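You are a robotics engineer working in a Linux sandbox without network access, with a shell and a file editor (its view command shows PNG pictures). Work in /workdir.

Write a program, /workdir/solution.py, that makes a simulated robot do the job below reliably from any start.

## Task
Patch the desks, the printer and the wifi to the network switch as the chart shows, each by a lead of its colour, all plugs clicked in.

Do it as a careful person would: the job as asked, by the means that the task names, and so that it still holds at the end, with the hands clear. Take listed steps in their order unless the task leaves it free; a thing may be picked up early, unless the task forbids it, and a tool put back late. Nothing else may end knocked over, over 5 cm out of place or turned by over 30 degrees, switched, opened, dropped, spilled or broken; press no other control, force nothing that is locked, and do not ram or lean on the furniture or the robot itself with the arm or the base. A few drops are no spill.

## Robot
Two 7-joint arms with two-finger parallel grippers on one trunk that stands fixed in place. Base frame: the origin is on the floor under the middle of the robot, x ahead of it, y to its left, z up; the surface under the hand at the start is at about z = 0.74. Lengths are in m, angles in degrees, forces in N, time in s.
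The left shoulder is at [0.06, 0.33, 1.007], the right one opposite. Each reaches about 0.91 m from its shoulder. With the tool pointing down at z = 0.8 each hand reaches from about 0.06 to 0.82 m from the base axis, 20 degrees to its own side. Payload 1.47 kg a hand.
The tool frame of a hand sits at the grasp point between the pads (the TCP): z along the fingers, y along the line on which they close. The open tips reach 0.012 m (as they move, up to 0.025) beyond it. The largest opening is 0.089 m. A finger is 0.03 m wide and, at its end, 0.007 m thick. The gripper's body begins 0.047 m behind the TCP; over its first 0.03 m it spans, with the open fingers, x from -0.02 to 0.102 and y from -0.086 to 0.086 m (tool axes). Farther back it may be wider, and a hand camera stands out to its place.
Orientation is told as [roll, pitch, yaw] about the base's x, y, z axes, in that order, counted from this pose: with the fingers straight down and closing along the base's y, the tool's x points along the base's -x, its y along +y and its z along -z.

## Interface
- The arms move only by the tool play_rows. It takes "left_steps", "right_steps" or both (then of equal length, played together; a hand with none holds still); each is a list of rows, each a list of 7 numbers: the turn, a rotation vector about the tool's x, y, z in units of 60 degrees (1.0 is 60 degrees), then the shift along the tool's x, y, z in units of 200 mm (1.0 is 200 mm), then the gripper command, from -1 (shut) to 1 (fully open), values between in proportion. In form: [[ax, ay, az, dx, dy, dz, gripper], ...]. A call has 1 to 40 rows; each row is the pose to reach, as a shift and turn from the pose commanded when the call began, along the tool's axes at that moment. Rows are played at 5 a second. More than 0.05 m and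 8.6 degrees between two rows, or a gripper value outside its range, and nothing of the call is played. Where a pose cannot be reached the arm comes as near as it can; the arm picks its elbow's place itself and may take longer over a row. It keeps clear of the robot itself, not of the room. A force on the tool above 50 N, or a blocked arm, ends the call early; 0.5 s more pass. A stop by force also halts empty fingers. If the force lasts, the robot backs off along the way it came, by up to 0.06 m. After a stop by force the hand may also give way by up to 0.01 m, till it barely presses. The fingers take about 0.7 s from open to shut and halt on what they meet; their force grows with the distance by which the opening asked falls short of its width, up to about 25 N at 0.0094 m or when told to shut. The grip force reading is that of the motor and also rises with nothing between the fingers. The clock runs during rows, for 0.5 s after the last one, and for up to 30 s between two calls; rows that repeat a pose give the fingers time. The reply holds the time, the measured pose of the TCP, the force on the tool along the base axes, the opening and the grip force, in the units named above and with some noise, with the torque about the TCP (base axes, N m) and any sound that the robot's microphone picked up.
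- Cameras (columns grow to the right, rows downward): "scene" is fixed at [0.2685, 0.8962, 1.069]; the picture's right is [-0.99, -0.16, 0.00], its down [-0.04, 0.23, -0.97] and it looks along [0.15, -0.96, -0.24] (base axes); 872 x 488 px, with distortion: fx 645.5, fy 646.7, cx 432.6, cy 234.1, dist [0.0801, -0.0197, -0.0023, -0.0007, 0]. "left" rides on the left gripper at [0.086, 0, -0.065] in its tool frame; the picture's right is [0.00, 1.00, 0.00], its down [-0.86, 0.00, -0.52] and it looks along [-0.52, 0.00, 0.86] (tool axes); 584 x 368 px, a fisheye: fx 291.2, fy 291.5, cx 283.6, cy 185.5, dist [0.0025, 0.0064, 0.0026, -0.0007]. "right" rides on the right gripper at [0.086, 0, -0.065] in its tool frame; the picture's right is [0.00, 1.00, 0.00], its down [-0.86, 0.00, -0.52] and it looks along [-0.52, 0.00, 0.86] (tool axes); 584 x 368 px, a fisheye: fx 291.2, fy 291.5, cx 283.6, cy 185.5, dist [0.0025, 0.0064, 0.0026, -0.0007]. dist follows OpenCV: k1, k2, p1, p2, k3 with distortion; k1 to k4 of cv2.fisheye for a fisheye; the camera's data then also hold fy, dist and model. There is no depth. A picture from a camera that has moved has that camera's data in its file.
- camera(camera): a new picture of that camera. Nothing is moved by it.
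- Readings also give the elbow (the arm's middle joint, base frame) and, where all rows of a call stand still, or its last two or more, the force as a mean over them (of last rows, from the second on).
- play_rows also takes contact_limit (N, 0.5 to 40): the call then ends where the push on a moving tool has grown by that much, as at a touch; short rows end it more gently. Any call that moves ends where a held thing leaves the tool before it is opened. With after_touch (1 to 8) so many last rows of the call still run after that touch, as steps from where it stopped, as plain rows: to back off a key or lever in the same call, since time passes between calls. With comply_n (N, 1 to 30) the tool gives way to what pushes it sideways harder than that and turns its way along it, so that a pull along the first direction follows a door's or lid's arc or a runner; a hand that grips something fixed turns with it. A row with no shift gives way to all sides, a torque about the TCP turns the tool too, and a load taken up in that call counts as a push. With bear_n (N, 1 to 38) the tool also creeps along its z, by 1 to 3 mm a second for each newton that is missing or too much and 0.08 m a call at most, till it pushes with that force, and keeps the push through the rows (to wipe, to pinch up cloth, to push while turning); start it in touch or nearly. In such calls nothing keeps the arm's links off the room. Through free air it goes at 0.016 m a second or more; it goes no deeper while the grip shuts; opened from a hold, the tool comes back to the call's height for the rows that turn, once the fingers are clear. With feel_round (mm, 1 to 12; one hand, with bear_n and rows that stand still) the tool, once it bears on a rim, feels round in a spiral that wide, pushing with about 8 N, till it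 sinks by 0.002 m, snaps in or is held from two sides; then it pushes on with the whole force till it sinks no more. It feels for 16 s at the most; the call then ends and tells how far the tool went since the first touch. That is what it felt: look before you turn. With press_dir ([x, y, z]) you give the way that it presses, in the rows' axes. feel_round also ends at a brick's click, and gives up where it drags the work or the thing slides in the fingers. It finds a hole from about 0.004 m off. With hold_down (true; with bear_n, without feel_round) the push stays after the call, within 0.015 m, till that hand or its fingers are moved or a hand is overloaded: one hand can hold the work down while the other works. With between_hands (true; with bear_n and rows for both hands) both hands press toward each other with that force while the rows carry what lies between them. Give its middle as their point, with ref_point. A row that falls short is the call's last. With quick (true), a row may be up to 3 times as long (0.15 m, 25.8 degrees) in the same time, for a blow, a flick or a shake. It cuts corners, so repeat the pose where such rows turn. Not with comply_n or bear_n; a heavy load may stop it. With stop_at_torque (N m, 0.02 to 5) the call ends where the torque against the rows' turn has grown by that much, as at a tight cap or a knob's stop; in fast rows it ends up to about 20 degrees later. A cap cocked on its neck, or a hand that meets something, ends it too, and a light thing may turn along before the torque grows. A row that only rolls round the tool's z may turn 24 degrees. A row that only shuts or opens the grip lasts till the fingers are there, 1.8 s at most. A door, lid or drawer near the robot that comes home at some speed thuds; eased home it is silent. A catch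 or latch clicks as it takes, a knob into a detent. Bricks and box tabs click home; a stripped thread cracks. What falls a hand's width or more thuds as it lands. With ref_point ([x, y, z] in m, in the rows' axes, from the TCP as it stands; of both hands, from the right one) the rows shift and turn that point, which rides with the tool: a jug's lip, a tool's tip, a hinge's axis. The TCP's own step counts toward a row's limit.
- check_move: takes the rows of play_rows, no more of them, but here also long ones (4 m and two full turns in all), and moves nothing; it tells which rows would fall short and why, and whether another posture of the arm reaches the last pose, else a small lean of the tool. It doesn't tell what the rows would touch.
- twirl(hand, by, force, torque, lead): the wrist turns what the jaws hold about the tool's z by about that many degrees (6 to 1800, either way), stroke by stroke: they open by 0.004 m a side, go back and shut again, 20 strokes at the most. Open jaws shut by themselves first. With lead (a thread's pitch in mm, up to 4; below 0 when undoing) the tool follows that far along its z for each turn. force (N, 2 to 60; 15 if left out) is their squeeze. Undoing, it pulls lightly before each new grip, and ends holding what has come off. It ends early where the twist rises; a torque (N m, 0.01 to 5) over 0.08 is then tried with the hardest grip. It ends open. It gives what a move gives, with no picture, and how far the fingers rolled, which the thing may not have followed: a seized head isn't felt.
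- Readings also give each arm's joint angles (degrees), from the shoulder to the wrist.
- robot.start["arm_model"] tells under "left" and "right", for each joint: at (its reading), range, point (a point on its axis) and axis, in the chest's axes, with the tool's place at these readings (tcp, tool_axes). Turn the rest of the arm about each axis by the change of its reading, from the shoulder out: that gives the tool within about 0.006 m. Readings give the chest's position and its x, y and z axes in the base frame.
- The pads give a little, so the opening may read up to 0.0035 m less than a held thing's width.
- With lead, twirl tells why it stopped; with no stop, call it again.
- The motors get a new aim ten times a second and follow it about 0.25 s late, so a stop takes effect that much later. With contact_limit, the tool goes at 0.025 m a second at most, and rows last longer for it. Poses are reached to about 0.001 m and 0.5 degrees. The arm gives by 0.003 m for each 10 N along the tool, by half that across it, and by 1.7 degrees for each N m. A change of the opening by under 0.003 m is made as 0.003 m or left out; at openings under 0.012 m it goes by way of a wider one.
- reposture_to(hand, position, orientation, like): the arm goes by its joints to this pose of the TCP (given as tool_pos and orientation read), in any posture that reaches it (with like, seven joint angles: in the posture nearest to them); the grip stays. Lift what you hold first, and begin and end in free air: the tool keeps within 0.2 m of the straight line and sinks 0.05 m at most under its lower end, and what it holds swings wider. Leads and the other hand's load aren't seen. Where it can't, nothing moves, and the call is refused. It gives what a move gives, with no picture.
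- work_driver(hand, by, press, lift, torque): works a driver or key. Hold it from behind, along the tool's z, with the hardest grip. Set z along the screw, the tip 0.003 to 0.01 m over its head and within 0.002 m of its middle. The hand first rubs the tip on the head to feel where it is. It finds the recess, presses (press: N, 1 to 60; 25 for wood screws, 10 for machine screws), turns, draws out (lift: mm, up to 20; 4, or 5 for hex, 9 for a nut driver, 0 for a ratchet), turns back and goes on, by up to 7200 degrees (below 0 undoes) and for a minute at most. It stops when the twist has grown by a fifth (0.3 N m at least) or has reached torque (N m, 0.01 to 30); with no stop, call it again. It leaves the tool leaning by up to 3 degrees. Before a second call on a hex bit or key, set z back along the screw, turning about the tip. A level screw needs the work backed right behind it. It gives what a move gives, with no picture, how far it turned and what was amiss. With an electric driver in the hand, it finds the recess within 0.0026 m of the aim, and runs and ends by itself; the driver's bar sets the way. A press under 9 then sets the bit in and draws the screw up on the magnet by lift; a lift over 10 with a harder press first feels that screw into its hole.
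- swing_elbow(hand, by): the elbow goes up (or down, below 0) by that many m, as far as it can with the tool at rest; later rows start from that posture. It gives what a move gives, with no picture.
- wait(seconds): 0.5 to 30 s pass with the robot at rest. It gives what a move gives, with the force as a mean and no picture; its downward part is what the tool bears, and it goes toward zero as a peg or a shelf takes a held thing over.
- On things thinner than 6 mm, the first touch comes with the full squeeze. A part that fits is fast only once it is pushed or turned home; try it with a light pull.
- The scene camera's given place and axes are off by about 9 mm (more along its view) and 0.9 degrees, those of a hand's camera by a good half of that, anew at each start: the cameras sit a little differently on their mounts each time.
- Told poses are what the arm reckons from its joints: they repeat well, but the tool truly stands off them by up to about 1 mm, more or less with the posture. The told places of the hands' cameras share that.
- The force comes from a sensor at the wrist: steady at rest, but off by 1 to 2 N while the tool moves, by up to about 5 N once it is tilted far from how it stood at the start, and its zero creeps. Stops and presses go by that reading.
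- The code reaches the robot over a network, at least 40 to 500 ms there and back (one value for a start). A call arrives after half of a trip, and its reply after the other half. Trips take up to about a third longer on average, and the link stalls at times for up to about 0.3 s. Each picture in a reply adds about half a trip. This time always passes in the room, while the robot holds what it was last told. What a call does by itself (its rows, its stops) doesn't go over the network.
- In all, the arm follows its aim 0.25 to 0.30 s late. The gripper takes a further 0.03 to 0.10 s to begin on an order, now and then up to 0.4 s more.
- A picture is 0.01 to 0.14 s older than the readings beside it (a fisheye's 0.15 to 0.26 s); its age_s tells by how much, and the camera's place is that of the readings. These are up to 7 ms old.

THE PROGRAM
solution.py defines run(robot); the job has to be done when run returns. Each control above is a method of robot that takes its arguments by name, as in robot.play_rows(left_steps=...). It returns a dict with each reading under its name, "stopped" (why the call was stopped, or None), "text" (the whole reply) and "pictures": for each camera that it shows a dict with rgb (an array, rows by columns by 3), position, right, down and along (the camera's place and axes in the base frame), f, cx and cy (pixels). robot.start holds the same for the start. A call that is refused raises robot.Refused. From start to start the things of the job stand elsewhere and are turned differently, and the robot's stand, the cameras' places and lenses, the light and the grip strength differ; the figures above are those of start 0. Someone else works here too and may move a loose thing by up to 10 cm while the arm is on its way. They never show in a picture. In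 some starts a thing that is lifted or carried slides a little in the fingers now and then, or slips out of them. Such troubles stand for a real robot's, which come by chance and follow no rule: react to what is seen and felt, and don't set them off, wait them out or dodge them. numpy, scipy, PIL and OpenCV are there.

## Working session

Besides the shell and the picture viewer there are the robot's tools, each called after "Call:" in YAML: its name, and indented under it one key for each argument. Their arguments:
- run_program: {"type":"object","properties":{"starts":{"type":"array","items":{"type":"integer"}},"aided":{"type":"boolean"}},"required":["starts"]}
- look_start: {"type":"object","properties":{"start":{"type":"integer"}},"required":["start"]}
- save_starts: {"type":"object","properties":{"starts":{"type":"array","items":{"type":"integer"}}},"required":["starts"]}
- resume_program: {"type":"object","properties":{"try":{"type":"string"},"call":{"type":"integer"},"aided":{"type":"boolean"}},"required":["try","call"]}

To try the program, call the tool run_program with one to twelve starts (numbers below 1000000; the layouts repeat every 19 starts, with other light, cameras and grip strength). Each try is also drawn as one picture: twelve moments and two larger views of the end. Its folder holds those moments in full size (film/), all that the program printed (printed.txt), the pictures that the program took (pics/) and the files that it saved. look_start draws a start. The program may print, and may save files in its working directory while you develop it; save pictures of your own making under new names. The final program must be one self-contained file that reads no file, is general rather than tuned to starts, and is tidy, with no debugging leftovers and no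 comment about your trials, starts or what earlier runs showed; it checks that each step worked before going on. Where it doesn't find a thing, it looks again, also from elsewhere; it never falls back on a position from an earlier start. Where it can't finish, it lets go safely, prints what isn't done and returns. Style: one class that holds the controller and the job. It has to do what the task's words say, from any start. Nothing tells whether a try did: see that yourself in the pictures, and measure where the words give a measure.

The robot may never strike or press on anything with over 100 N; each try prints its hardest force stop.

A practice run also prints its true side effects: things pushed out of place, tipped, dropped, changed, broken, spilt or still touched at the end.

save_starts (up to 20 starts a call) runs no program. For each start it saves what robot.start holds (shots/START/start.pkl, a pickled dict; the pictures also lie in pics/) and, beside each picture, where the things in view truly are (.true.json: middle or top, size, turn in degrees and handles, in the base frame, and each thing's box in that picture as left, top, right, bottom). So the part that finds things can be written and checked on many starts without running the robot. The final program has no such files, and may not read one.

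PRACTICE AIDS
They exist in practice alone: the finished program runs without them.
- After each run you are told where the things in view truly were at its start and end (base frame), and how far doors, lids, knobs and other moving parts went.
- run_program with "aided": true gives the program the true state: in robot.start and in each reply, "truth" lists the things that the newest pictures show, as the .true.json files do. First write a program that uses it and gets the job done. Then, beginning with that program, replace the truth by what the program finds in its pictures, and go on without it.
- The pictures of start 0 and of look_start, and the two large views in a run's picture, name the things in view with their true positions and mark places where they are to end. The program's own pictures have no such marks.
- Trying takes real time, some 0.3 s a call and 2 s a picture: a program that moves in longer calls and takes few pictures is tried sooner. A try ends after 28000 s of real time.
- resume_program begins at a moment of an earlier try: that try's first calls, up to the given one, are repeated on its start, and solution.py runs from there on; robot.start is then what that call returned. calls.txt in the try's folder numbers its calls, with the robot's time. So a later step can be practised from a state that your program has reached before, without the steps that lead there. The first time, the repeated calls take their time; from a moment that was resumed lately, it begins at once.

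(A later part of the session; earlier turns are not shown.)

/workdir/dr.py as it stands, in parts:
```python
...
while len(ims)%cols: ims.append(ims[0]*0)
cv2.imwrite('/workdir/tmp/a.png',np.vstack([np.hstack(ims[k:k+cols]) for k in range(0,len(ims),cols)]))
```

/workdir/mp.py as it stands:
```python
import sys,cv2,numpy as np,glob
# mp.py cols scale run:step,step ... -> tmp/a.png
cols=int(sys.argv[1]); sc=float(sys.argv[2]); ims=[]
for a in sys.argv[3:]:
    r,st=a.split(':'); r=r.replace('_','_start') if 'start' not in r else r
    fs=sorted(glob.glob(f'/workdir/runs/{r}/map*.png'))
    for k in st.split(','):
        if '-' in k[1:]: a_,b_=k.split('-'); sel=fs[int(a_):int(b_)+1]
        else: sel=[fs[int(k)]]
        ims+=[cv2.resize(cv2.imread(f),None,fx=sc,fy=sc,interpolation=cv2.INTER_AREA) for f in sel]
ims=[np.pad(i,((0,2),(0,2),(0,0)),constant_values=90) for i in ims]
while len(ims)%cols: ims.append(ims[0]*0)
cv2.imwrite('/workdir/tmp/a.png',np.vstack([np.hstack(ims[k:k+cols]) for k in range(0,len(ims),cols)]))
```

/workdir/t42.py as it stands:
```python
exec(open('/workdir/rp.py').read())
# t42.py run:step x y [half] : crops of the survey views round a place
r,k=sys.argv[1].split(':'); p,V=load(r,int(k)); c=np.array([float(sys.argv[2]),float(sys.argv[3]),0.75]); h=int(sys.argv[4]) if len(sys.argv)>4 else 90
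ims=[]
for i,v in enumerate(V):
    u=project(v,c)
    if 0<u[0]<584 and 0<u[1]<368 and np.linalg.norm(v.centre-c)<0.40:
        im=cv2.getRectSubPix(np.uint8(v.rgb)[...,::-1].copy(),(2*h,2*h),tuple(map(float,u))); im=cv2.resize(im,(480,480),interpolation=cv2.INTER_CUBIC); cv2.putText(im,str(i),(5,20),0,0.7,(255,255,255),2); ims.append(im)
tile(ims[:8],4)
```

Call:
run_program:
  starts: [110,96,102,104,108,112,95,97,101,105,106]

```text
start 110: the program ran to its end; ended at 1758 s after 951 calls; force stops 0; side effects: none; picture: runs/030_start110/film.png
truly, at the start (base frame, m): blue patch lead middle [0.31, 0.139, 0.743]; blue plug middle [0.436, 0.159, 0.746], turned -90.0 degrees; blue plug middle [0.436, 0.119, 0.746], turned -90.0 degrees; blue patch lead middle [0.473, -0.119, 0.749]; blue plug middle [0.553, -0.182, 0.746], turned -101.0 degrees; blue plug middle [0.544, -0.22, 0.746], turned -102.0 degrees; blue patch lead middle [0.374, 0.444, 0.744]; blue plug middle [0.496, 0.446, 0.747], turned 95.0 degrees; blue plug middle [0.492, 0.404, 0.746], turned 68.0 degrees; green patch lead middle [0.348, -0.068, 0.744]; green plug middle [0.472, -0.045, 0.746], turned -92.0 degrees; green plug middle [0.473, -0.081, 0.746], turned -85.0 degrees; green patch lead middle [0.392, 0.198, 0.743]; green plug middle [0.515, 0.198, 0.746], turned -90.0 degrees; green plug middle [0.515, 0.158, 0.746], turned -90.0 degrees; green patch lead middle [0.356, -0.121, 0.744]
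truly, at the end (base frame, m): blue patch lead middle [0.451, 0.17, 0.762]; blue plug middle [0.538, 0.333, 0.78], turned -89.0 degrees; blue plug middle [0.538, 0.008, 0.78], turned -92.0 degrees; blue patch lead middle [0.457, 0.12, 0.764]; blue plug middle [0.538, 0.277, 0.78], turned -89.0 degrees; blue plug middle [0.538, -0.048, 0.779], turned -91.0 degrees; blue patch lead middle [0.429, 0.184, 0.765]; blue plug middle [0.538, 0.305, 0.78], turned -89.0 degrees; blue plug middle [0.538, 0.063, 0.78], turned -90.0 degrees; green patch lead middle [0.425, 0.141, 0.764]; green plug middle [0.538, 0.249, 0.78], turned -89.0 degrees; green plug middle [0.538, 0.035, 0.78], turned -90.0 degrees; green patch lead middle [0.426, 0.094, 0.763]; green plug middle [0.538, 0.193, 0.78], turned -90.0 degrees; green plug middle [0.538, -0.02, 0.78], turned -91.0 degrees; green patch lead middle [0.449, 0.058, 0.766]
END steps=18 seated=16 t=1757.4 real=2978 cpu=199

start 96: the program ran to its end; ended at 2151 s after 1152 calls; force stops 0; side effects: none; picture: runs/030_start96/film.png
truly, at the start (base frame, m): blue patch lead middle [0.41, 0.197, 0.743]; blue plug middle [0.532, 0.199, 0.746], turned -97.0 degrees; blue plug middle [0.537, 0.164, 0.746], turned -98.0 degrees; blue patch lead middle [0.574, -0.141, 0.743]; blue plug middle [0.658, -0.16, 0.746], turned -58.0 degrees; blue plug middle [0.679, -0.194, 0.746], turned -58.0 degrees; blue patch lead middle [0.527, 0.464, 0.743]; blue plug middle [0.65, 0.498, 0.746], turned -83.0 degrees; blue plug middle [0.654, 0.458, 0.746], turned -83.0 degrees; green patch lead middle [0.431, 0.008, 0.743]; green plug middle [0.553, 0.045, 0.746], turned -82.0 degrees; green plug middle [0.558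, 0.005, 0.746], turned -82.0 degrees; green patch lead middle [0.487, 0.222, 0.747]; green plug middle [0.61, 0.241, 0.746], turned -91.0 degrees; green plug middle [0.609, 0.201, 0.746], turned -91.0 degrees; green patch lead middle [0.443, -0.224, 0.743]
truly, at the end (base frame, m): blue patch lead middle [0.549, 0.164, 0.772]; blue plug middle [0.638, 0.327, 0.78], turned -90.0 degrees; blue plug middle [0.638, 0.002, 0.78], turned -90.0 degrees; blue patch lead middle [0.556, 0.227, 0.767]; blue plug middle [0.638, 0.383, 0.78], turned -89.0 degrees; blue plug middle [0.638, 0.058, 0.78], turned -91.0 degrees; blue patch lead middle [0.529, 0.234, 0.768]; blue plug middle [0.638, 0.355, 0.78], turned -90.0 degrees; blue plug middle [0.638, 0.113, 0.78], turned -90.0 degrees; green patch lead middle [0.526, 0.189, 0.757]; green plug middle [0.638, 0.299, 0.78], turned -89.0 degrees; green plug middle [0.638, 0.086, 0.78], turned -91.0 degrees; green patch lead middle [0.55, 0.106, 0.761]; green plug middle [0.638, 0.271, 0.78], turned -89.0 degrees; green plug middle [0.638, -0.054, 0.78], turned -91.0 degrees; green patch lead middle [0.525, 0.136, 0.762]
END steps=23 seated=16 t=2150.6 real=3070 cpu=248

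start 102: the program ran to its end; ended at 1671 s after 1003 calls; force stops 0; side effects: none; picture: runs/030_start102/film.png
truly, at the start (base frame, m): blue patch lead middle [0.386, 0.221, 0.745]; blue plug middle [0.502, 0.158, 0.746], turned -125.0 degrees; blue plug middle [0.462, 0.122, 0.746], turned -131.0 degrees; blue patch lead middle [0.412, -0.08, 0.743]; blue plug middle [0.541, -0.089, 0.746], turned -116.0 degrees; blue plug middle [0.523, -0.125, 0.746], turned -116.0 degrees; blue patch lead middle [0.502, 0.399, 0.743]; blue plug middle [0.613, 0.459, 0.746], turned -69.0 degrees; blue plug middle [0.627, 0.422, 0.746], turned -69.0 degrees; green patch lead middle [0.353, -0.025, 0.743]; green plug middle [0.48, -0.014, 0.746], turned -94.0 degrees; green plug middle [0.477, -0.054, 0.746], turned -94.0 degrees; green patch lead middle [0.351, 0.265, 0.744]; green plug middle [0.475, 0.247, 0.746], turned -109.0 degrees; green plug middle [0.469, 0.217, 0.747], turned -104.0 degrees; green patch lead middle [0.494, -0.284, 0.743]
truly, at the end (base frame, m): blue patch lead middle [0.501, 0.169, 0.759]; blue plug middle [0.588, 0.333, 0.78], turned -88.0 degrees; blue plug middle [0.588, 0.008, 0.78], turned -92.0 degrees; blue patch lead middle [0.502, 0.112, 0.761]; blue plug middle [0.588, 0.277, 0.78], turned -89.0 degrees; blue plug middle [0.588, -0.048, 0.78], turned -91.0 degrees; blue patch lead middle [0.48, 0.184, 0.766]; blue plug middle [0.588, 0.305, 0.78], turned -89.0 degrees; blue plug middle [0.587, 0.064, 0.78], turned -91.0 degrees; green patch lead middle [0.501, 0.058, 0.761]; green plug middle [0.588, 0.221, 0.78], turned -89.0 degrees; green plug middle [0.588, -0.104, 0.78], turned -91.0 degrees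; green patch lead middle [0.475, 0.143, 0.761]; green plug middle [0.588, 0.249, 0.78], turned -89.0 degrees; green plug middle [0.588, 0.036, 0.779], turned -92.0 degrees; green patch lead middle [0.475, 0.086, 0.765]
END steps=18 seated=16 t=1670.7 real=2669 cpu=200

start 104: the program ran to its end; ended at 1433 s after 844 calls; force stops 0; side effects: none; picture: runs/030_start104/film.png
truly, at the start (base frame, m): blue patch lead middle [0.407, 0.159, 0.743]; blue plug middle [0.533, 0.173, 0.746], turned -93.0 degrees; blue plug middle [0.531, 0.133, 0.746], turned -93.0 degrees; blue patch lead middle [0.473, -0.081, 0.743]; blue plug middle [0.6, -0.078, 0.746], turned -97.0 degrees; blue plug middle [0.595, -0.118, 0.746], turned -97.0 degrees; blue patch lead middle [0.437, 0.462, 0.743]; blue plug middle [0.563, 0.45, 0.746], turned -104.0 degrees; blue plug middle [0.553, 0.412, 0.746], turned -104.0 degrees; green patch lead middle [0.462, -0.01, 0.743]; green plug middle [0.588, 0.001, 0.746], turned -94.0 degrees; green plug middle [0.585, -0.039, 0.746], turned -94.0 degrees; green patch lead middle [0.433, 0.247, 0.743]; green plug middle [0.56, 0.251, 0.746], turned -97.0 degrees; green plug middle [0.555, 0.212, 0.746], turned -97.0 degrees; green patch lead middle [0.455, -0.294, 0.743]
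truly, at the end (base frame, m): blue patch lead middle [0.55, 0.114, 0.761]; blue plug middle [0.637, 0.277, 0.779], turned -88.0 degrees; blue plug middle [0.638, -0.048, 0.78], turned -91.0 degrees; blue patch lead middle [0.551, 0.17, 0.762]; blue plug middle [0.638, 0.333, 0.78], turned -89.0 degrees; blue plug middle [0.638, 0.008, 0.779], turned -91.0 degrees; blue patch lead middle [0.529, 0.183, 0.763]; blue plug middle [0.638, 0.305, 0.78], turned -89.0 degrees; blue plug middle [0.638, 0.064, 0.78], turned -91.0 degrees; green patch lead middle [0.525, 0.142, 0.765]; green plug middle [0.638, 0.249, 0.78], turned -90.0 degrees; green plug middle [0.638, 0.035, 0.781], turned -90.0 degrees; green patch lead middle [0.549, 0.058, 0.767]; green plug middle [0.638, 0.221, 0.78], turned -88.0 degrees; green plug middle [0.638, -0.104, 0.78], turned -91.0 degrees; green patch lead middle [0.525, 0.086, 0.764]
END steps=15 seated=16 t=1433.3 real=2172 cpu=160

start 108: the program ran to its end; ended at 2956 s after 1474 calls; force stops 0; side effects: none; picture: runs/030_start108/film.png
truly, at the start (base frame, m): blue patch lead middle [0.367, 0.151, 0.748]; blue plug middle [0.48, 0.096, 0.747], turned -126.0 degrees; blue plug middle [0.447, 0.047, 0.748], turned -136.0 degrees; blue patch lead middle [0.472, -0.178, 0.743]; blue plug middle [0.594, -0.143, 0.746], turned -83.0 degrees; blue plug middle [0.599, -0.182, 0.746], turned -83.0 degrees; blue patch lead middle [0.529, 0.339, 0.743]; blue plug middle [0.653, 0.365, 0.746], turned -87.0 degrees; blue plug middle [0.655, 0.325, 0.746], turned -87.0 degrees; green patch lead middle [0.429, -0.068, 0.743]; green plug middle [0.554, -0.05, 0.746], turned -91.0 degrees; green plug middle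 [0.554, -0.09, 0.746], turned -91.0 degrees; green patch lead middle [0.432, 0.139, 0.746]; green plug middle [0.55, 0.123, 0.747], turned -107.0 degrees; green plug middle [0.56, 0.143, 0.746], turned -84.0 degrees; green patch lead middle [0.43, -0.26, 0.743]
truly, at the end (base frame, m): blue patch lead middle [0.55, 0.121, 0.764]; blue plug middle [0.638, 0.283, 0.779], turned -90.0 degrees; blue plug middle [0.638, -0.042, 0.78], turned -91.0 degrees; blue patch lead middle [0.551, 0.064, 0.762]; blue plug middle [0.638, 0.227, 0.78], turned -89.0 degrees; blue plug middle [0.638, -0.098, 0.78], turned -91.0 degrees; blue patch lead middle [0.529, 0.133, 0.767]; blue plug middle [0.638, 0.255, 0.78], turned -90.0 degrees; blue plug middle [0.638, 0.013, 0.78], turned -90.0 degrees; green patch lead middle [0.525, 0.033, 0.762]; green plug middle [0.638, 0.143, 0.78], turned -89.0 degrees; green plug middle [0.637, -0.07, 0.78], turned -91.0 degrees; green patch lead middle [0.525, 0.091, 0.765]; green plug middle [0.638, -0.014, 0.78], turned 90.0 degrees; green plug middle [0.638, 0.199, 0.78], turned 91.0 degrees; green patch lead middle [0.55, 0.009, 0.762]
END steps=33 seated=16 t=2955.5 real=4256 cpu=400

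start 112: the program ran to its end; ended at 2503 s after 1438 calls; force stops 0; side effects: none; picture: runs/030_start112/film.png
truly, at the start (base frame, m): blue patch lead middle [0.427, 0.137, 0.743]; blue plug middle [0.554, 0.145, 0.746], turned -95.0 degrees; blue plug middle [0.55, 0.105, 0.746], turned -95.0 degrees; blue patch lead middle [0.46, -0.111, 0.744]; blue plug middle [0.587, -0.093, 0.746], turned -89.0 degrees; blue plug middle [0.584, -0.132, 0.746], turned -92.0 degrees; blue patch lead middle [0.416, 0.455, 0.743]; blue plug middle [0.532, 0.404, 0.746], turned -123.0 degrees; blue plug middle [0.51, 0.37, 0.746], turned -123.0 degrees; green patch lead middle [0.494, -0.006, 0.743]; green plug middle [0.621, -0.003, 0.746], turned -98.0 degrees; green plug middle [0.616, -0.043, 0.746], turned -98.0 degrees; green patch lead middle [0.501, 0.178, 0.743]; green plug middle [0.62, 0.193, 0.746], turned -78.0 degrees; green plug middle [0.628, 0.154, 0.746], turned -79.0 degrees; green patch lead middle [0.461, -0.166, 0.744]
truly, at the end (base frame, m): blue patch lead middle [0.601, 0.114, 0.762]; blue plug middle [0.688, 0.277, 0.779], turned -88.0 degrees; blue plug middle [0.688, -0.048, 0.78], turned -91.0 degrees; blue patch lead middle [0.579, 0.184, 0.766]; blue plug middle [0.688, 0.305, 0.78], turned -89.0 degrees; blue plug middle [0.687, 0.064, 0.78], turned -90.0 degrees; blue patch lead middle [0.6, 0.17, 0.764]; blue plug middle [0.688, 0.333, 0.78], turned -89.0 degrees; blue plug middle [0.688, 0.008, 0.78], turned -91.0 degrees; green patch lead middle [0.598, 0.056, 0.761]; green plug middle [0.688, 0.221, 0.78], turned -88.0 degrees; green plug middle [0.688, -0.104, 0.78], turned -91.0 degrees; green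 patch lead middle [0.576, 0.096, 0.763]; green plug middle [0.688, 0.193, 0.78], turned -90.0 degrees; green plug middle [0.687, -0.02, 0.78], turned -91.0 degrees; green patch lead middle [0.575, 0.142, 0.763]
END steps=33 seated=16 t=2503.4 real=3487 cpu=396

start 95: the program ran to its end; ended at 3244 s after 1840 calls; force stops 0; side effects: none; picture: runs/030_start95/film.png
truly, at the start (base frame, m): blue patch lead middle [0.292, 0.065, 0.743]; blue plug middle [0.411, 0.107, 0.746], turned -79.0 degrees; blue plug middle [0.419, 0.068, 0.746], turned -79.0 degrees; blue patch lead middle [0.311, -0.146, 0.743]; blue plug middle [0.432, -0.162, 0.746], turned -107.0 degrees; blue plug middle [0.434, -0.178, 0.746], turned -100.0 degrees; blue patch lead middle [0.338, 0.355, 0.743]; blue plug middle [0.463, 0.361, 0.746], turned -94.0 degrees; blue plug middle [0.463, 0.343, 0.746], turned -88.0 degrees; green patch lead middle [0.34, 0.001, 0.748]; green plug middle [0.457, -0.039, 0.747], turned 77.0 degrees; green plug middle [0.435, -0.078, 0.746], turned 45.0 degrees; green patch lead middle [0.399, 0.152, 0.743]; green plug middle [0.524, 0.135, 0.746], turned -104.0 degrees; green plug middle [0.514, 0.097, 0.746], turned -104.0 degrees; green patch lead middle [0.463, -0.288, 0.743]
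truly, at the end (base frame, m): blue patch lead middle [0.45, 0.063, 0.761]; blue plug middle [0.538, 0.227, 0.78], turned -88.0 degrees; blue plug middle [0.537, -0.098, 0.78], turned -93.0 degrees; blue patch lead middle [0.45, 0.121, 0.763]; blue plug middle [0.538, 0.283, 0.779], turned -88.0 degrees; blue plug middle [0.538, -0.042, 0.78], turned -92.0 degrees; blue patch lead middle [0.429, 0.133, 0.764]; blue plug middle [0.538, 0.255, 0.78], turned -88.0 degrees; blue plug middle [0.538, 0.014, 0.78], turned -91.0 degrees; green patch lead middle [0.469, 0.008, 0.767]; green plug middle [0.538, 0.171, 0.78], turned 92.0 degrees; green plug middle [0.538, -0.154, 0.78], turned 87.0 degrees; green patch lead middle [0.426, 0.039, 0.763]; green plug middle [0.538, 0.143, 0.78], turned -90.0 degrees; green plug middle [0.538, -0.07, 0.78], turned -90.0 degrees; green patch lead middle [0.424, 0.09, 0.763]
END steps=44 seated=14 t=3243.1 real=4266 cpu=357

start 97: the program ran to its end; ended at 1651 s after 998 calls; force stops 0; side effects: none; picture: runs/030_start97/film.png
truly, at the start (base frame, m): blue patch lead middle [0.431, 0.081, 0.743]; blue plug middle [0.553, 0.116, 0.746], turned -83.0 degrees; blue plug middle [0.558, 0.076, 0.746], turned -83.0 degrees; blue patch lead middle [0.369, -0.111, 0.747]; blue plug middle [0.495, -0.135, 0.747], turned -109.0 degrees; blue plug middle [0.473, -0.187, 0.747], turned -116.0 degrees; blue patch lead middle [0.307, 0.374, 0.743]; blue plug middle [0.434, 0.376, 0.746], turned -98.0 degrees; blue plug middle [0.428, 0.336, 0.746], turned -98.0 degrees; green patch lead middle [0.36, -0.134, 0.757]; green plug middle [0.453, -0.048, 0.748], turned -138.0 degrees; green plug middle [0.481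, -0.101, 0.748], turned 17.0 degrees; green patch lead middle [0.359, 0.126, 0.743]; green plug middle [0.47, 0.188, 0.746], turned -69.0 degrees; green plug middle [0.483, 0.15, 0.746], turned -71.0 degrees; green patch lead middle [0.37, -0.237, 0.743]
truly, at the end (base frame, m): blue patch lead middle [0.499, 0.063, 0.765]; blue plug middle [0.587, 0.226, 0.78], turned -87.0 degrees; blue plug middle [0.588, -0.098, 0.78], turned -91.0 degrees; blue patch lead middle [0.5, 0.12, 0.76]; blue plug middle [0.587, 0.283, 0.78], turned -88.0 degrees; blue plug middle [0.588, -0.042, 0.78], turned -92.0 degrees; blue patch lead middle [0.479, 0.134, 0.763]; blue plug middle [0.588, 0.255, 0.78], turned -89.0 degrees; blue plug middle [0.588, 0.014, 0.78], turned -92.0 degrees; green patch lead middle [0.475, 0.092, 0.765]; green plug middle [0.588, 0.199, 0.78], turned -90.0 degrees; green plug middle [0.588, -0.014, 0.78], turned -90.0 degrees; green patch lead middle [0.499, 0.009, 0.764]; green plug middle [0.588, 0.171, 0.78], turned -89.0 degrees; green plug middle [0.587, -0.154, 0.78], turned -92.0 degrees; green patch lead middle [0.475, 0.037, 0.766]
END steps=20 seated=16 t=1651.4 real=2528 cpu=217

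start 101: the program ran to its end; ended at 1584 s after 944 calls; force stops 0; side effects: none; picture: runs/030_start101/film.png
truly, at the start (base frame, m): blue patch lead middle [0.418, 0.071, 0.743]; blue plug middle [0.536, 0.116, 0.746], turned -78.0 degrees; blue plug middle [0.545, 0.077, 0.746], turned -78.0 degrees; blue patch lead middle [0.561, -0.189, 0.743]; blue plug middle [0.64, -0.23, 0.746], turned -77.0 degrees; blue plug middle [0.65, -0.269, 0.746], turned -77.0 degrees; blue patch lead middle [0.565, 0.429, 0.743]; blue plug middle [0.691, 0.414, 0.746], turned -106.0 degrees; blue plug middle [0.68, 0.375, 0.746], turned -106.0 degrees; green patch lead middle [0.481, -0.158, 0.745]; green plug middle [0.59, -0.12, 0.746], turned -59.0 degrees; green plug middle [0.611, -0.154, 0.746], turned -59.0 degrees; green patch lead middle [0.378, 0.166, 0.743]; green plug middle [0.498, 0.208, 0.746], turned -80.0 degrees; green plug middle [0.505, 0.168, 0.746], turned -80.0 degrees; green patch lead middle [0.412, -0.208, 0.743]
truly, at the end (base frame, m): blue patch lead middle [0.549, 0.064, 0.771]; blue plug middle [0.638, 0.227, 0.78], turned -88.0 degrees; blue plug middle [0.638, -0.098, 0.78], turned -90.0 degrees; blue patch lead middle [0.556, 0.128, 0.765]; blue plug middle [0.638, 0.283, 0.78], turned -89.0 degrees; blue plug middle [0.638, -0.042, 0.78], turned -91.0 degrees; blue patch lead middle [0.529, 0.135, 0.768]; blue plug middle [0.638, 0.255, 0.78], turned -90.0 degrees; blue plug middle [0.638, 0.013, 0.78], turned -90.0 degrees; green patch lead middle [0.551, 0.012, 0.761]; green plug middle [0.637, 0.171, 0.78], turned -88.0 degrees; green plug middle [0.638, -0.154, 0.78], turned -92.0 degrees; green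 patch lead middle [0.526, 0.091, 0.758]; green plug middle [0.638, 0.199, 0.78], turned -89.0 degrees; green plug middle [0.638, -0.014, 0.78], turned -92.0 degrees; green patch lead middle [0.526, 0.036, 0.761]
END steps=18 seated=16 t=1584.2 real=2427 cpu=204

start 105: the program ran to its end; ended at 2874 s after 1731 calls; force stops 0; side effects: none; picture: runs/030_start105/film.png
truly, at the start (base frame, m): blue patch lead middle [0.419, 0.067, 0.743]; blue plug middle [0.541, 0.105, 0.746], turned -81.0 degrees; blue plug middle [0.546, 0.066, 0.746], turned -82.0 degrees; blue patch lead middle [0.407, -0.217, 0.743]; blue plug middle [0.499, -0.13, 0.746], turned -55.0 degrees; blue plug middle [0.522, -0.163, 0.746], turned -55.0 degrees; blue patch lead middle [0.528, 0.296, 0.758]; blue plug middle [0.621, 0.379, 0.748], turned -138.0 degrees; blue plug middle [0.643, 0.346, 0.747], turned -71.0 degrees; green patch lead middle [0.452, -0.074, 0.743]; green plug middle [0.577, -0.048, 0.746], turned -87.0 degrees; green plug middle [0.579, -0.088, 0.746], turned -87.0 degrees; green patch lead middle [0.432, 0.143, 0.743]; green plug middle [0.553, 0.181, 0.746], turned -81.0 degrees; green plug middle [0.559, 0.142, 0.746], turned -81.0 degrees; green patch lead middle [0.537, -0.258, 0.743]
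truly, at the end (base frame, m): blue patch lead middle [0.55, 0.12, 0.765]; blue plug middle [0.638, 0.283, 0.78], turned -88.0 degrees; blue plug middle [0.638, -0.042, 0.78], turned -91.0 degrees; blue patch lead middle [0.55, 0.064, 0.769]; blue plug middle [0.638, 0.227, 0.78], turned -89.0 degrees; blue plug middle [0.638, -0.098, 0.78], turned -90.0 degrees; blue patch lead middle [0.55, -0.273, 0.745]; blue plug middle [0.448, -0.199, 0.746], turned -123.0 degrees; blue plug middle [0.48, -0.172, 0.747], turned -145.0 degrees; green patch lead middle [0.551, 0.009, 0.761]; green plug middle [0.638, 0.171, 0.78], turned -89.0 degrees; green plug middle [0.638, -0.154, 0.78], turned -91.0 degrees; green patch lead middle [0.526, 0.092, 0.761]; green plug middle [0.638, 0.199, 0.78], turned -90.0 degrees; green plug middle [0.638, -0.014, 0.78], turned -90.0 degrees; green patch lead middle [0.525, 0.037, 0.767]
END steps=44 seated=14 t=2873.2 real=3784 cpu=365

start 106: the program ran to its end; ended at 1393 s after 788 calls; force stops 0; side effects: none; picture: runs/030_start106/film.png
truly, at the start (base frame, m): blue patch lead middle [0.292, 0.146, 0.743]; blue plug middle [0.414, 0.113, 0.746], turned -114.0 degrees; blue plug middle [0.397, 0.076, 0.746], turned -114.0 degrees; blue patch lead middle [0.427, -0.24, 0.745]; blue plug middle [0.552, -0.242, 0.746], turned -101.0 degrees; blue plug middle [0.544, -0.281, 0.746], turned -101.0 degrees; blue patch lead middle [0.458, 0.434, 0.743]; blue plug middle [0.578, 0.395, 0.746], turned -117.0 degrees; blue plug middle [0.561, 0.36, 0.746], turned -117.0 degrees; green patch lead middle [0.303, -0.081, 0.743]; green plug middle [0.43, -0.062, 0.746], turned -88.0 degrees; green plug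 middle [0.428, -0.102, 0.746], turned -92.0 degrees; green patch lead middle [0.316, 0.211, 0.743]; green plug middle [0.443, 0.198, 0.746], turned -105.0 degrees; green plug middle [0.432, 0.159, 0.746], turned -105.0 degrees; green patch lead middle [0.356, -0.175, 0.743]
truly, at the end (base frame, m): blue patch lead middle [0.451, 0.064, 0.762]; blue plug middle [0.538, 0.227, 0.779], turned -89.0 degrees; blue plug middle [0.538, -0.098, 0.78], turned -91.0 degrees; blue patch lead middle [0.428, 0.132, 0.764]; blue plug middle [0.538, 0.255, 0.78], turned -89.0 degrees; blue plug middle [0.538, 0.014, 0.78], turned -91.0 degrees; blue patch lead middle [0.449, 0.12, 0.767]; blue plug middle [0.538, 0.283, 0.78], turned -89.0 degrees; blue plug middle [0.537, -0.042, 0.78], turned -91.0 degrees; green patch lead middle [0.425, 0.036, 0.76]; green plug middle [0.538, 0.143, 0.78], turned -89.0 degrees; green plug middle [0.538, -0.07, 0.78], turned -91.0 degrees; green patch lead middle [0.45, 0.008, 0.761]; green plug middle [0.538, 0.171, 0.78], turned -88.0 degrees; green plug middle [0.538, -0.154, 0.78], turned -91.0 degrees; green patch lead middle [0.425, 0.092, 0.764]
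END steps=13 seated=16 t=1392.5 real=2249 cpu=148
```

```bash
cd /workdir; python3 sm.py 030_95 030_105 | cut -c1-170
```

```text
##### 030_95
0 s0 PATCHG4 R(0.43,-0.08,z6,h-46) w14.3 fp(0.44,-0.04,h-11) L(0.44,-0.04,z6,h-11) w15.1 ok x5 ok
1 s2 PATCHY6 LF(0.44,0.23,z6,h-45) w14.8 fp(0.41,0.25,h-75) fp(0.41,0.26,h-74) LAY_ASIDE
2 s2 miss:y drawB lk-9(0.23,0.08)>(0.20,0.11,7)c1.9 w4.5
3 s2 miss:y swinglB lk3(0.34,0.12)>(0.29,0.22,41)c2.2 w4.5
4 s2 miss:y PATCHB2 R(0.39,0.08,z6,h-6) w14.3 fp(0.32,0.25,h44) L(0.32,0.25,z6,h44) w14.3 ok ok
5 s4 miss:y drawR lk6(0.32,-0.01)>(0.16,-0.07,175)c3.5 w4.5
6 s4 miss:y PATCHR7 R(0.35,-0.05,z6,h4) w14.3 fp(0.33,0.02,h22) L(0.33,0.02,z6,h22) w14.3 ok ok
7 s6 miss:y swingrB rk5(0.38,-0.17)>(0.37,-0.19,-19)c0.9 w4.5
8 s6 miss:y PATCHB0 L(0.44,-0.16,z6,h-17) w14.3 fp(0.42,-0.21,h-28) R(0.42,-0.21,z6,h-28) w14.8 ok ok
9 s8 miss:y drawG lk11(0.35,0.14)>(0.18,0.11,184)c4.7 w4.5
10 s8 PATCHG5 R(0.36,0.10,z6,h-2) w14.3 fp(0.35,0.15,h7) L(0.35,0.15,z7,h7) w14.8 snag ok ok
11 s10 miss:y drawG rk-9(0.41,-0.25)>(0.26,-0.14,-24)c3.4 w3.9
12 s10 miss:y PATCHG3 L(0.43,-0.22,z6,h-27) w14.3 fp(0.41,-0.25,h-33) R(0.41,-0.25,z6,h-33) w14.3 x2 ok ok
13 s12 miss:y swinglY lk9(0.37,0.30)>(0.58,0.40,195)c5.9 w4.5
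14 s12 swinglY lk9(0.58,0.40)>(0.69,0.36,172)c8.9 w4.5 snag
15 s12 miss:y swingrB lk3(0.42,0.34)>(0.35,0.22,138)c1.8 w4.5
16 s12 miss:y PATCHB1 L(0.46,0.36,z6,h4) w14.8 fp(0.38,0.20,h-47) R(0.38,0.20,z6,h-47) w14.3 ok ok
17 s14 swingrY lk9(0.56,0.42)>(0.46,0.50,132)c20. w4.5
18 s14 swinglY lk5(0.54,0.42)>(0.64,0.46,151)c13. w0.0
19 s14 swinglY lk9(0.53,0.44)>(0.57,0.46,170)c13. w3.9
20 s14 drawY lk17(0.50,0.45)>(0.36,0.43,149)c10. w4.5
21 s14 swingrY lk3(0.43,0.39)>(0.31,0.23,94)c2.1 w4.5
22 s14 PATCHY6 LF(0.46,0.39,z9,h-38) w12.0 TIP_OVER NOpick LAY_ASIDE
23 s14 swinglY lk9(0.40,0.41)>(0.40,0.43,21)c1.2 w4.5
24 s14 swingrY lk3(0.36,0.29)>(0.29,0.17,81)c1.6 w3.9
25 s14 swinglY lk3(0.42,0.37)>(0.41,0.40,159)c1.2 w4.5
26 s14 PATCHY6 LF(0.45,0.38,z9,h-25) w12.3 TIP_OVER NOpick LAY_ASIDE
27 s14 swinglY lk3(0.41,0.40)>(0.41,0.43,166)c1.0 w4.5
28 s14 PATCHY6 LF(0.45,0.42,z10,h-16) w12.3 TIP_OVER NOpick LAY_ASIDE
29 s14 swinglY lk3(0.41,0.43)>(0.41,0.40,154)c1.1 w4.5
30 s14 swingrY lk3(0.34,0.27)>(0.31,0.17,100)c1.4 w3.9
31 s14 swinglY lk3(0.40,0.38)>(0.40,0.40,185)c1.5 w4.5
32 s14 PATCHY6 LF(0.44,0.40,z9,h-0) w12.9 TIP_OVER NOpick LAY_ASIDE
33 s14 swinglY lk9(0.36,0.39)>(0.37,0.37,22)c3.8 w4.5
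34 s14 PATCHY6 LF(0.44,0.37,z10,h-8) w12.9 TIP_OVER NOpick LAY_ASIDE
35 s14 swingrY rk3(0.33,0.19)>(0.28,0.09,-89)c1.0 w3.9
36 s14 PATCHY6 L(0.44,0.33,z9,h3) w12.9 TIP_OVER NOpick LAY_ASIDE
37 s14 PATCHY6 LF(0.44,0.31,z10,h-11) w12.9 TIP_OVER NOpick LAY_ASIDE
38 s14 PATCHY6 LF(0.45,0.29,z10,h-18) w12.9 TIP_OVER NOpick LAY_ASIDE
39 s14 swinglY lk3(0.40,0.31)>(0.39,0.36,179)c3.1 w4.5
40 s14 PATCHY6 LF(0.43,0.36,z10,h-2) w12.9 TIP_OVER NOpick LAY_ASIDE
41 s14 swinglY lk3(0.40,0.36)>(0.46,0.42,192)c4.0 w4.5
42 s14 PATCHY6 LF(0.50,0.41,z10,h-4) w12.9 TIP_OVER NOpick LAY_ASIDE
43 s14 PATCHY6 LF(0.50,0.37,z10,h-21) w12.3 TIP_OVER NOpick LAY_ASIDE
44 s14     if s.step >= s.cap: raise KeyError('limit') KeyError: 'limit' END steps=44 seated=14 t=3243.1 real=4266 cpu=357
##### 030_105
0 s0 PATCHG4 L(0.57,-0.05,z6,h3) w14.9 fp(0.57,-0.09,h-4) R(0.57,-0.09,z7,h-4) w14.3 ok ok
1 s2 drawR lk4(0.40,0.06)>(0.26,-0.09,141)c4.9 w4.3
2 s2 PATCHR7 R(0.46,-0.08,z6,h-6) w14.9 fp(0.42,0.06,h23) L(0.42,0.06,z8,h23) w14.3 ok ok
3 s4 drawB lk7(0.35,0.04)>(0.29,0.01,169)c1.7 w4.0
4 s4 swingrB lk3(0.44,0.03)>(0.40,-0.08,-21)c1.3 w4.3
5 s4 PATCHB0 L(0.47,0.08,z6,h19) w14.9 fp(0.44,-0.09,h-29) R(0.44,-0.09,z6,h-29) w14.3 ok ok
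6 s6 miss:g drawG lk-10(0.38,0.16)>(0.28,0.10,19)c3.2 w4.3
7 s6 PATCHG3 R(0.46,0.13,z6,h22) w14.3 fp(0.44,0.15,h23) L(0.44,0.15,z7,h23) w14.9 ok ok
8 s8 PATCHB2 L(0.50,-0.13,z6,h34) w14.3 fp(0.52,-0.17,h30) RF(0.52,-0.17,z7,h30) w14.9 ok ok
9 s10 drawY lk-9(0.41,0.22)>(0.28,0.20,12)c4.2 w4.3
10 s10 swinglY lk3(0.43,0.21)>(0.40,0.27,27)c0.8 w4.0
11 s10 PATCHY6 R(0.47,0.19,z6,h0) w14.3 fp(0.44,0.29,h28) L(0.44,0.29,z7,h28) w14.3 ok ok
12 s12 drawG rk9(0.48,-0.29)>(0.31,-0.17,-192)c3.3 w4.3
13 s12 PATCHG5 R(0.48,-0.23,z6,h-26) w14.3 fp(0.48,-0.20,h-16) L(0.48,-0.20,z7,h-16) w14.3 SHORT NOpresent LAY_ASIDE SHORT snag
14 s12 PATCHG5 R(0.45,-0.30,z6,h-55) w14.3 fp(0.52,-0.20,h-22) L(0.52,-0.20,z6,h-22) w14.9 SHORT NOpresent LAY_ASIDE SHORT snag snag snag snag snag
15 s12 PATCHG5 L(0.53,-0.20,z6,h-28) w14.3 fp(0.45,-0.29,h-58) R(0.45,-0.29,z6,h-58) w14.3 ok ok
16 s14 drawB lk-7(0.48,0.26)>(0.28,0.14,41)c3.7 w3.7
17 s14 miss:b drawB lk-9(0.31,0.16)>(0.30,0.05,56)c8.8 w4.0
18 s14 miss:b drawB rk19(0.31,0.07)>(0.36,-0.13,-99)c8.1 w4.0
19 s14 drawB rk13(0.36,-0.15)>(0.38,-0.18,-93)c4.6 w4.0
20 s14 miss:b drawB rk5(0.37,-0.24)>(0.47,-0.31,-69)c7.4 w3.7
21 s14 miss:b drawB rk3(0.47,-0.31)>(0.58,-0.33,-49)c12. w4.0
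22 s14 miss:b drawB rk3(0.58,-0.33)>(0.62,-0.32,-41)c16. w3.7
23 s14 swinglB rk-1(0.53,-0.24)>(0.43,-0.18,-32)c6.1 w4.3
24 s14 drawB rk11(0.58,-0.29)>(0.62,-0.28,-27)c7.3 w4.0
25 s14 miss:b swinglB rk13(0.57,-0.25)>(0.49,-0.24,-18)c12. w4.3
26 s14 drawB rk5(0.57,-0.27)>(0.61,-0.29,-18)c6.2 w3.7
27 s14 miss:b drawB rk1(0.61,-0.28)>(0.61,-0.32,-36)c11. w3.7
28 s14 miss:b drawB rk4(0.63,-0.32)>(0.66,-0.31,-23)c16. w4.0
29 s14 miss:b swingrB rk11(0.55,-0.26)>(0.58,-0.23,-47)c18. w7.1
30 s14 miss:b drawB rk1(0.68,-0.32)>(0.75,-0.29,-8)c16. w4.0
31 s14 miss:b drawB rk11(0.67,-0.28)>(0.73,-0.39,-26)c15. w4.0
32 s14 swingrB rk3(0.65,-0.32)>(0.56,-0.24,-37)c13. w4.3
33 s14 swinglB rk3(0.54,-0.28)>(0.44,-0.21,-17)c4.2 w4.0
34 s14 swinglB lk3(0.44,-0.21)>(0.43,-0.23,173)c3.5 w4.0
35 s14 swinglB lk3(0.43,-0.23)>(0.44,-0.21,164)c3.5 w4.0
36 s14 swinglB lk5(0.45,-0.21)>(0.44,-0.23,174)c3.7 w4.0
37 s14 swinglB lk5(0.44,-0.23)>(0.45,-0.21,166)c3.7 w4.0
38 s14 swingrB lk3(0.47,-0.16)>(0.49,-0.14,125)c3.5 w4.3
39 s14 drawB rk-7(0.59,-0.25)>(0.62,-0.28,-25)c3.6 w4.0
40 s14 drawB rk7(0.61,-0.30)>(0.64,-0.29,-20)c3.4 w4.3
41 s14 swinglB rk3(0.50,-0.23)>(0.42,-0.21,-13)c3.6 w4.0
42 s14 drawB rk5(0.56,-0.28)>(0.60,-0.30,-28)c3.5 w4.3
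43 s14 drawB rk-9(0.60,-0.27)>(0.60,-0.30,-44)c4.0 w4.3
44 s14     if s.step >= s.cap: raise KeyError('limit') KeyError: 'limit' END steps=44 seated=14 t=2873.2 real=3784 cpu=365
```

```bash
cd /workdir && cat > mc.py <<'EOF'
import sys,cv2,numpy as np
# mc.py cols x0 x1 run:step,step : map crops (pixel columns) -> tmp/a.png
cols,x0,x1=map(int,sys.argv[1:4]); ims=[]
for a in sys.argv[4:]:
    r,st=a.split(':')
    for k in st.split(','):
        for n in range(int(k.split('-')[0]),int(k.split('-')[-1])+1):
            im=cv2.imread(f"/workdir/runs/{r.replace('_','_start')}/map{n:02d}.png")[:,x0:x1].copy(); im[:22,:230]=0; cv2.putText(im,f'{r}:{n}',(4,16),0,0.55,(255,255,255),1)
            ims.append(np.pad(im,((0,2),(0,2),(0,0)),constant_values=90))
while len(ims)%cols: ims.append(ims[0]*0)
im=np.vstack([np.hstack(ims[k:k+cols]) for k in range(0,len(ims),cols)]); s=min(1,1900/im.shape[1])
cv2.imwrite('/workdir/tmp/a.png',cv2.resize(im,None,fx=s,fy=s,interpolation=cv2.INTER_AREA))
EOF
python3 mc.py 6 0 400 030_95:0,1,2,13,14,17,21,22,26,32,37,43; cp tmp/a.png tmp/b.png; python3 t42.py 030_95:37 0.38 0.26 120
```

```text
(no output)
```

View /workdir/tmp/b.png

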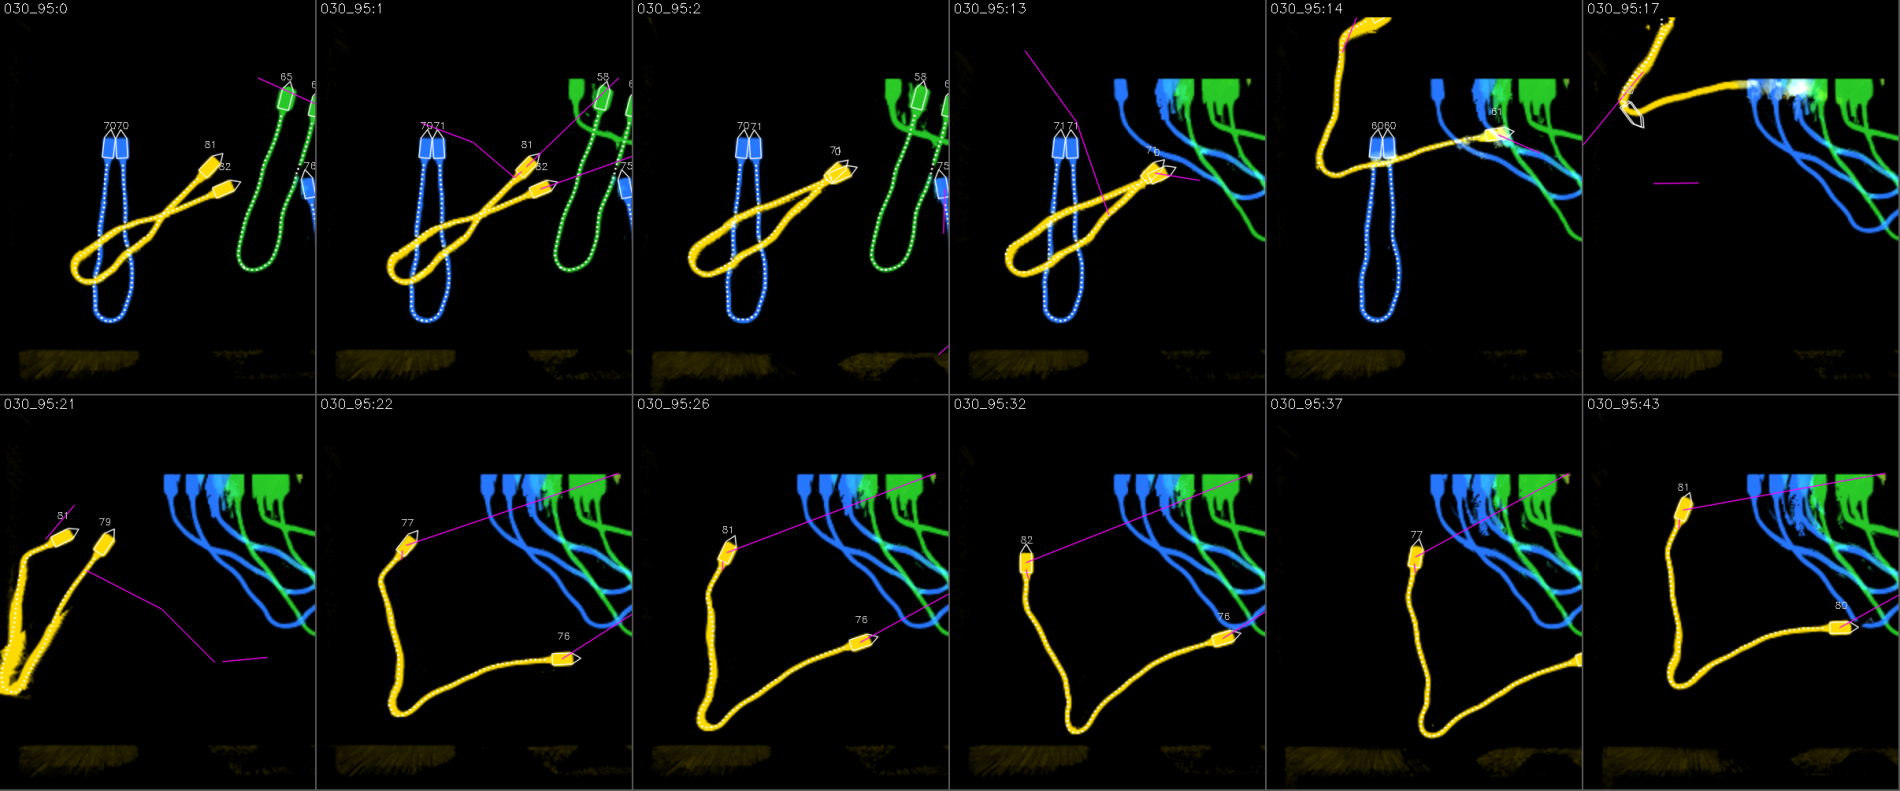

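View /workdir/tmp/a.png

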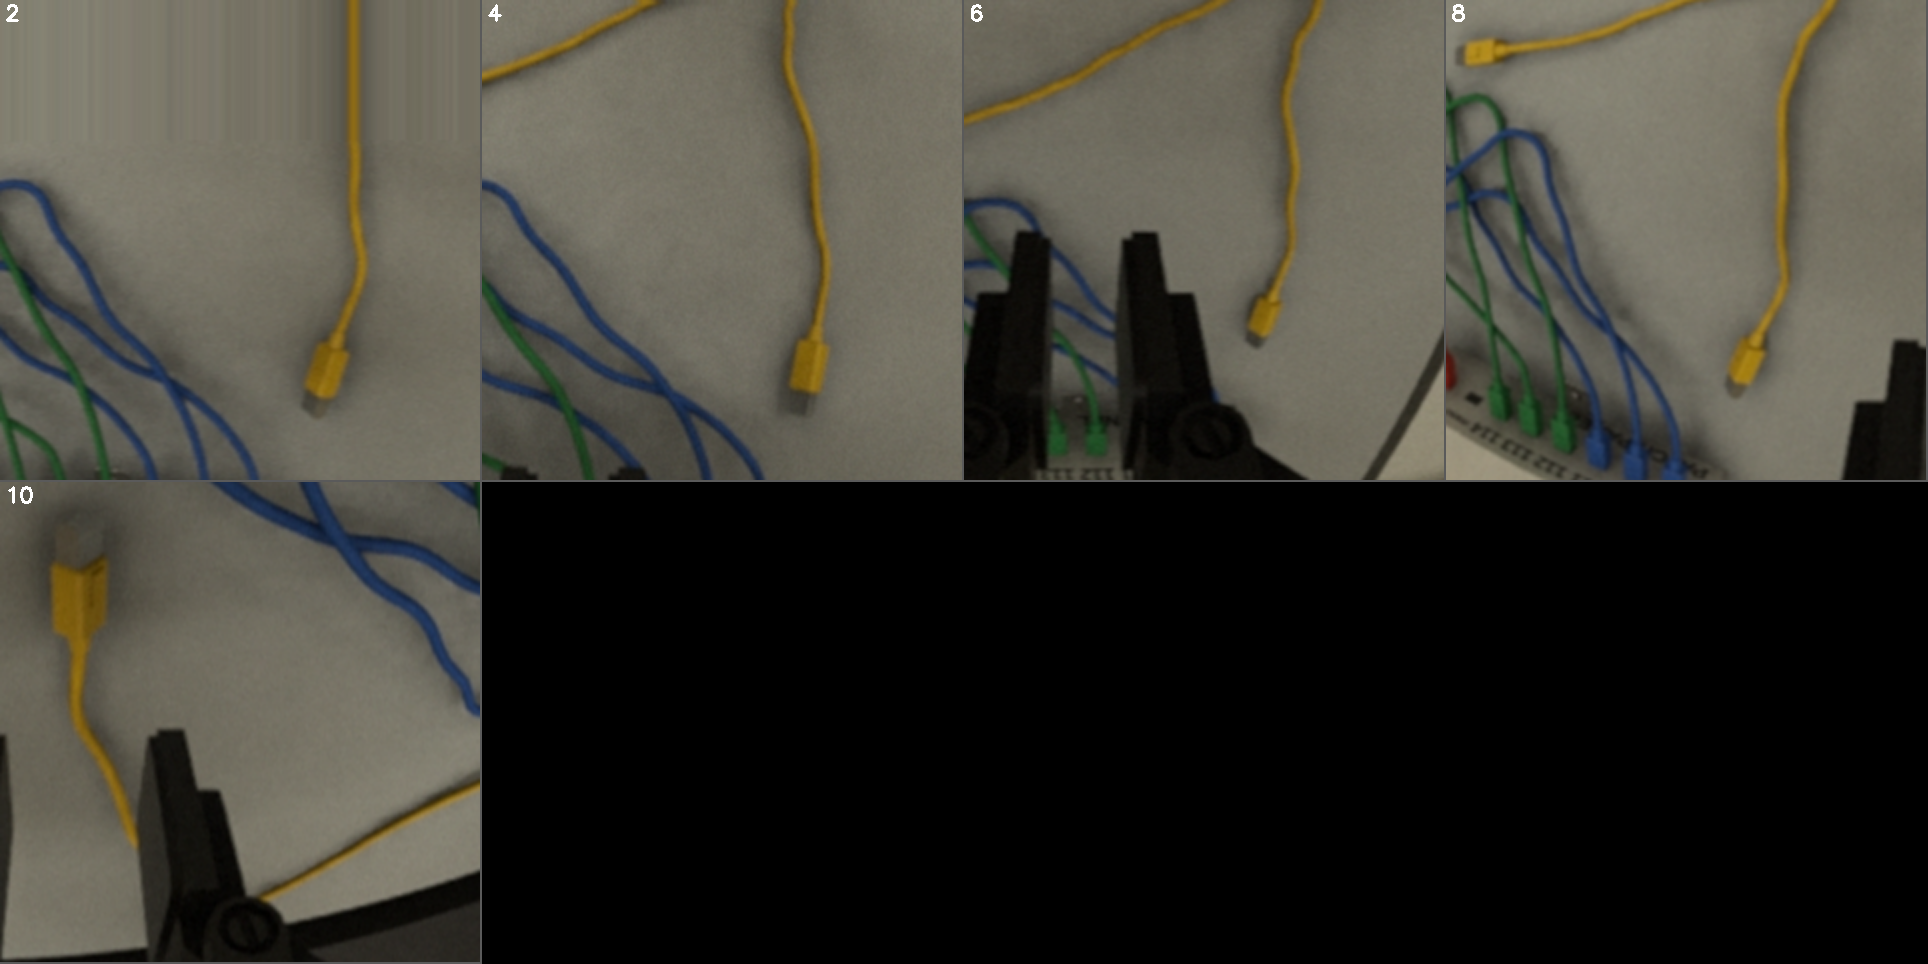

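```bash
cd /workdir && python3 mp.py 4 0.53 030_105:0,13,16,17,18,19,20,21,23,24,34,39; cp tmp/a.png tmp/b.png; python3 t42.py 030_105:16 0.56 0.32 110; for r in runs/02[6-9]_* runs/030_*; do n=$(grep -c "> tip_over" $r/out.txt); [ $n -gt 0 ] && echo -n "$r:$n "; done
```

```text
runs/029_start93:2 runs/030_start95:11 
```

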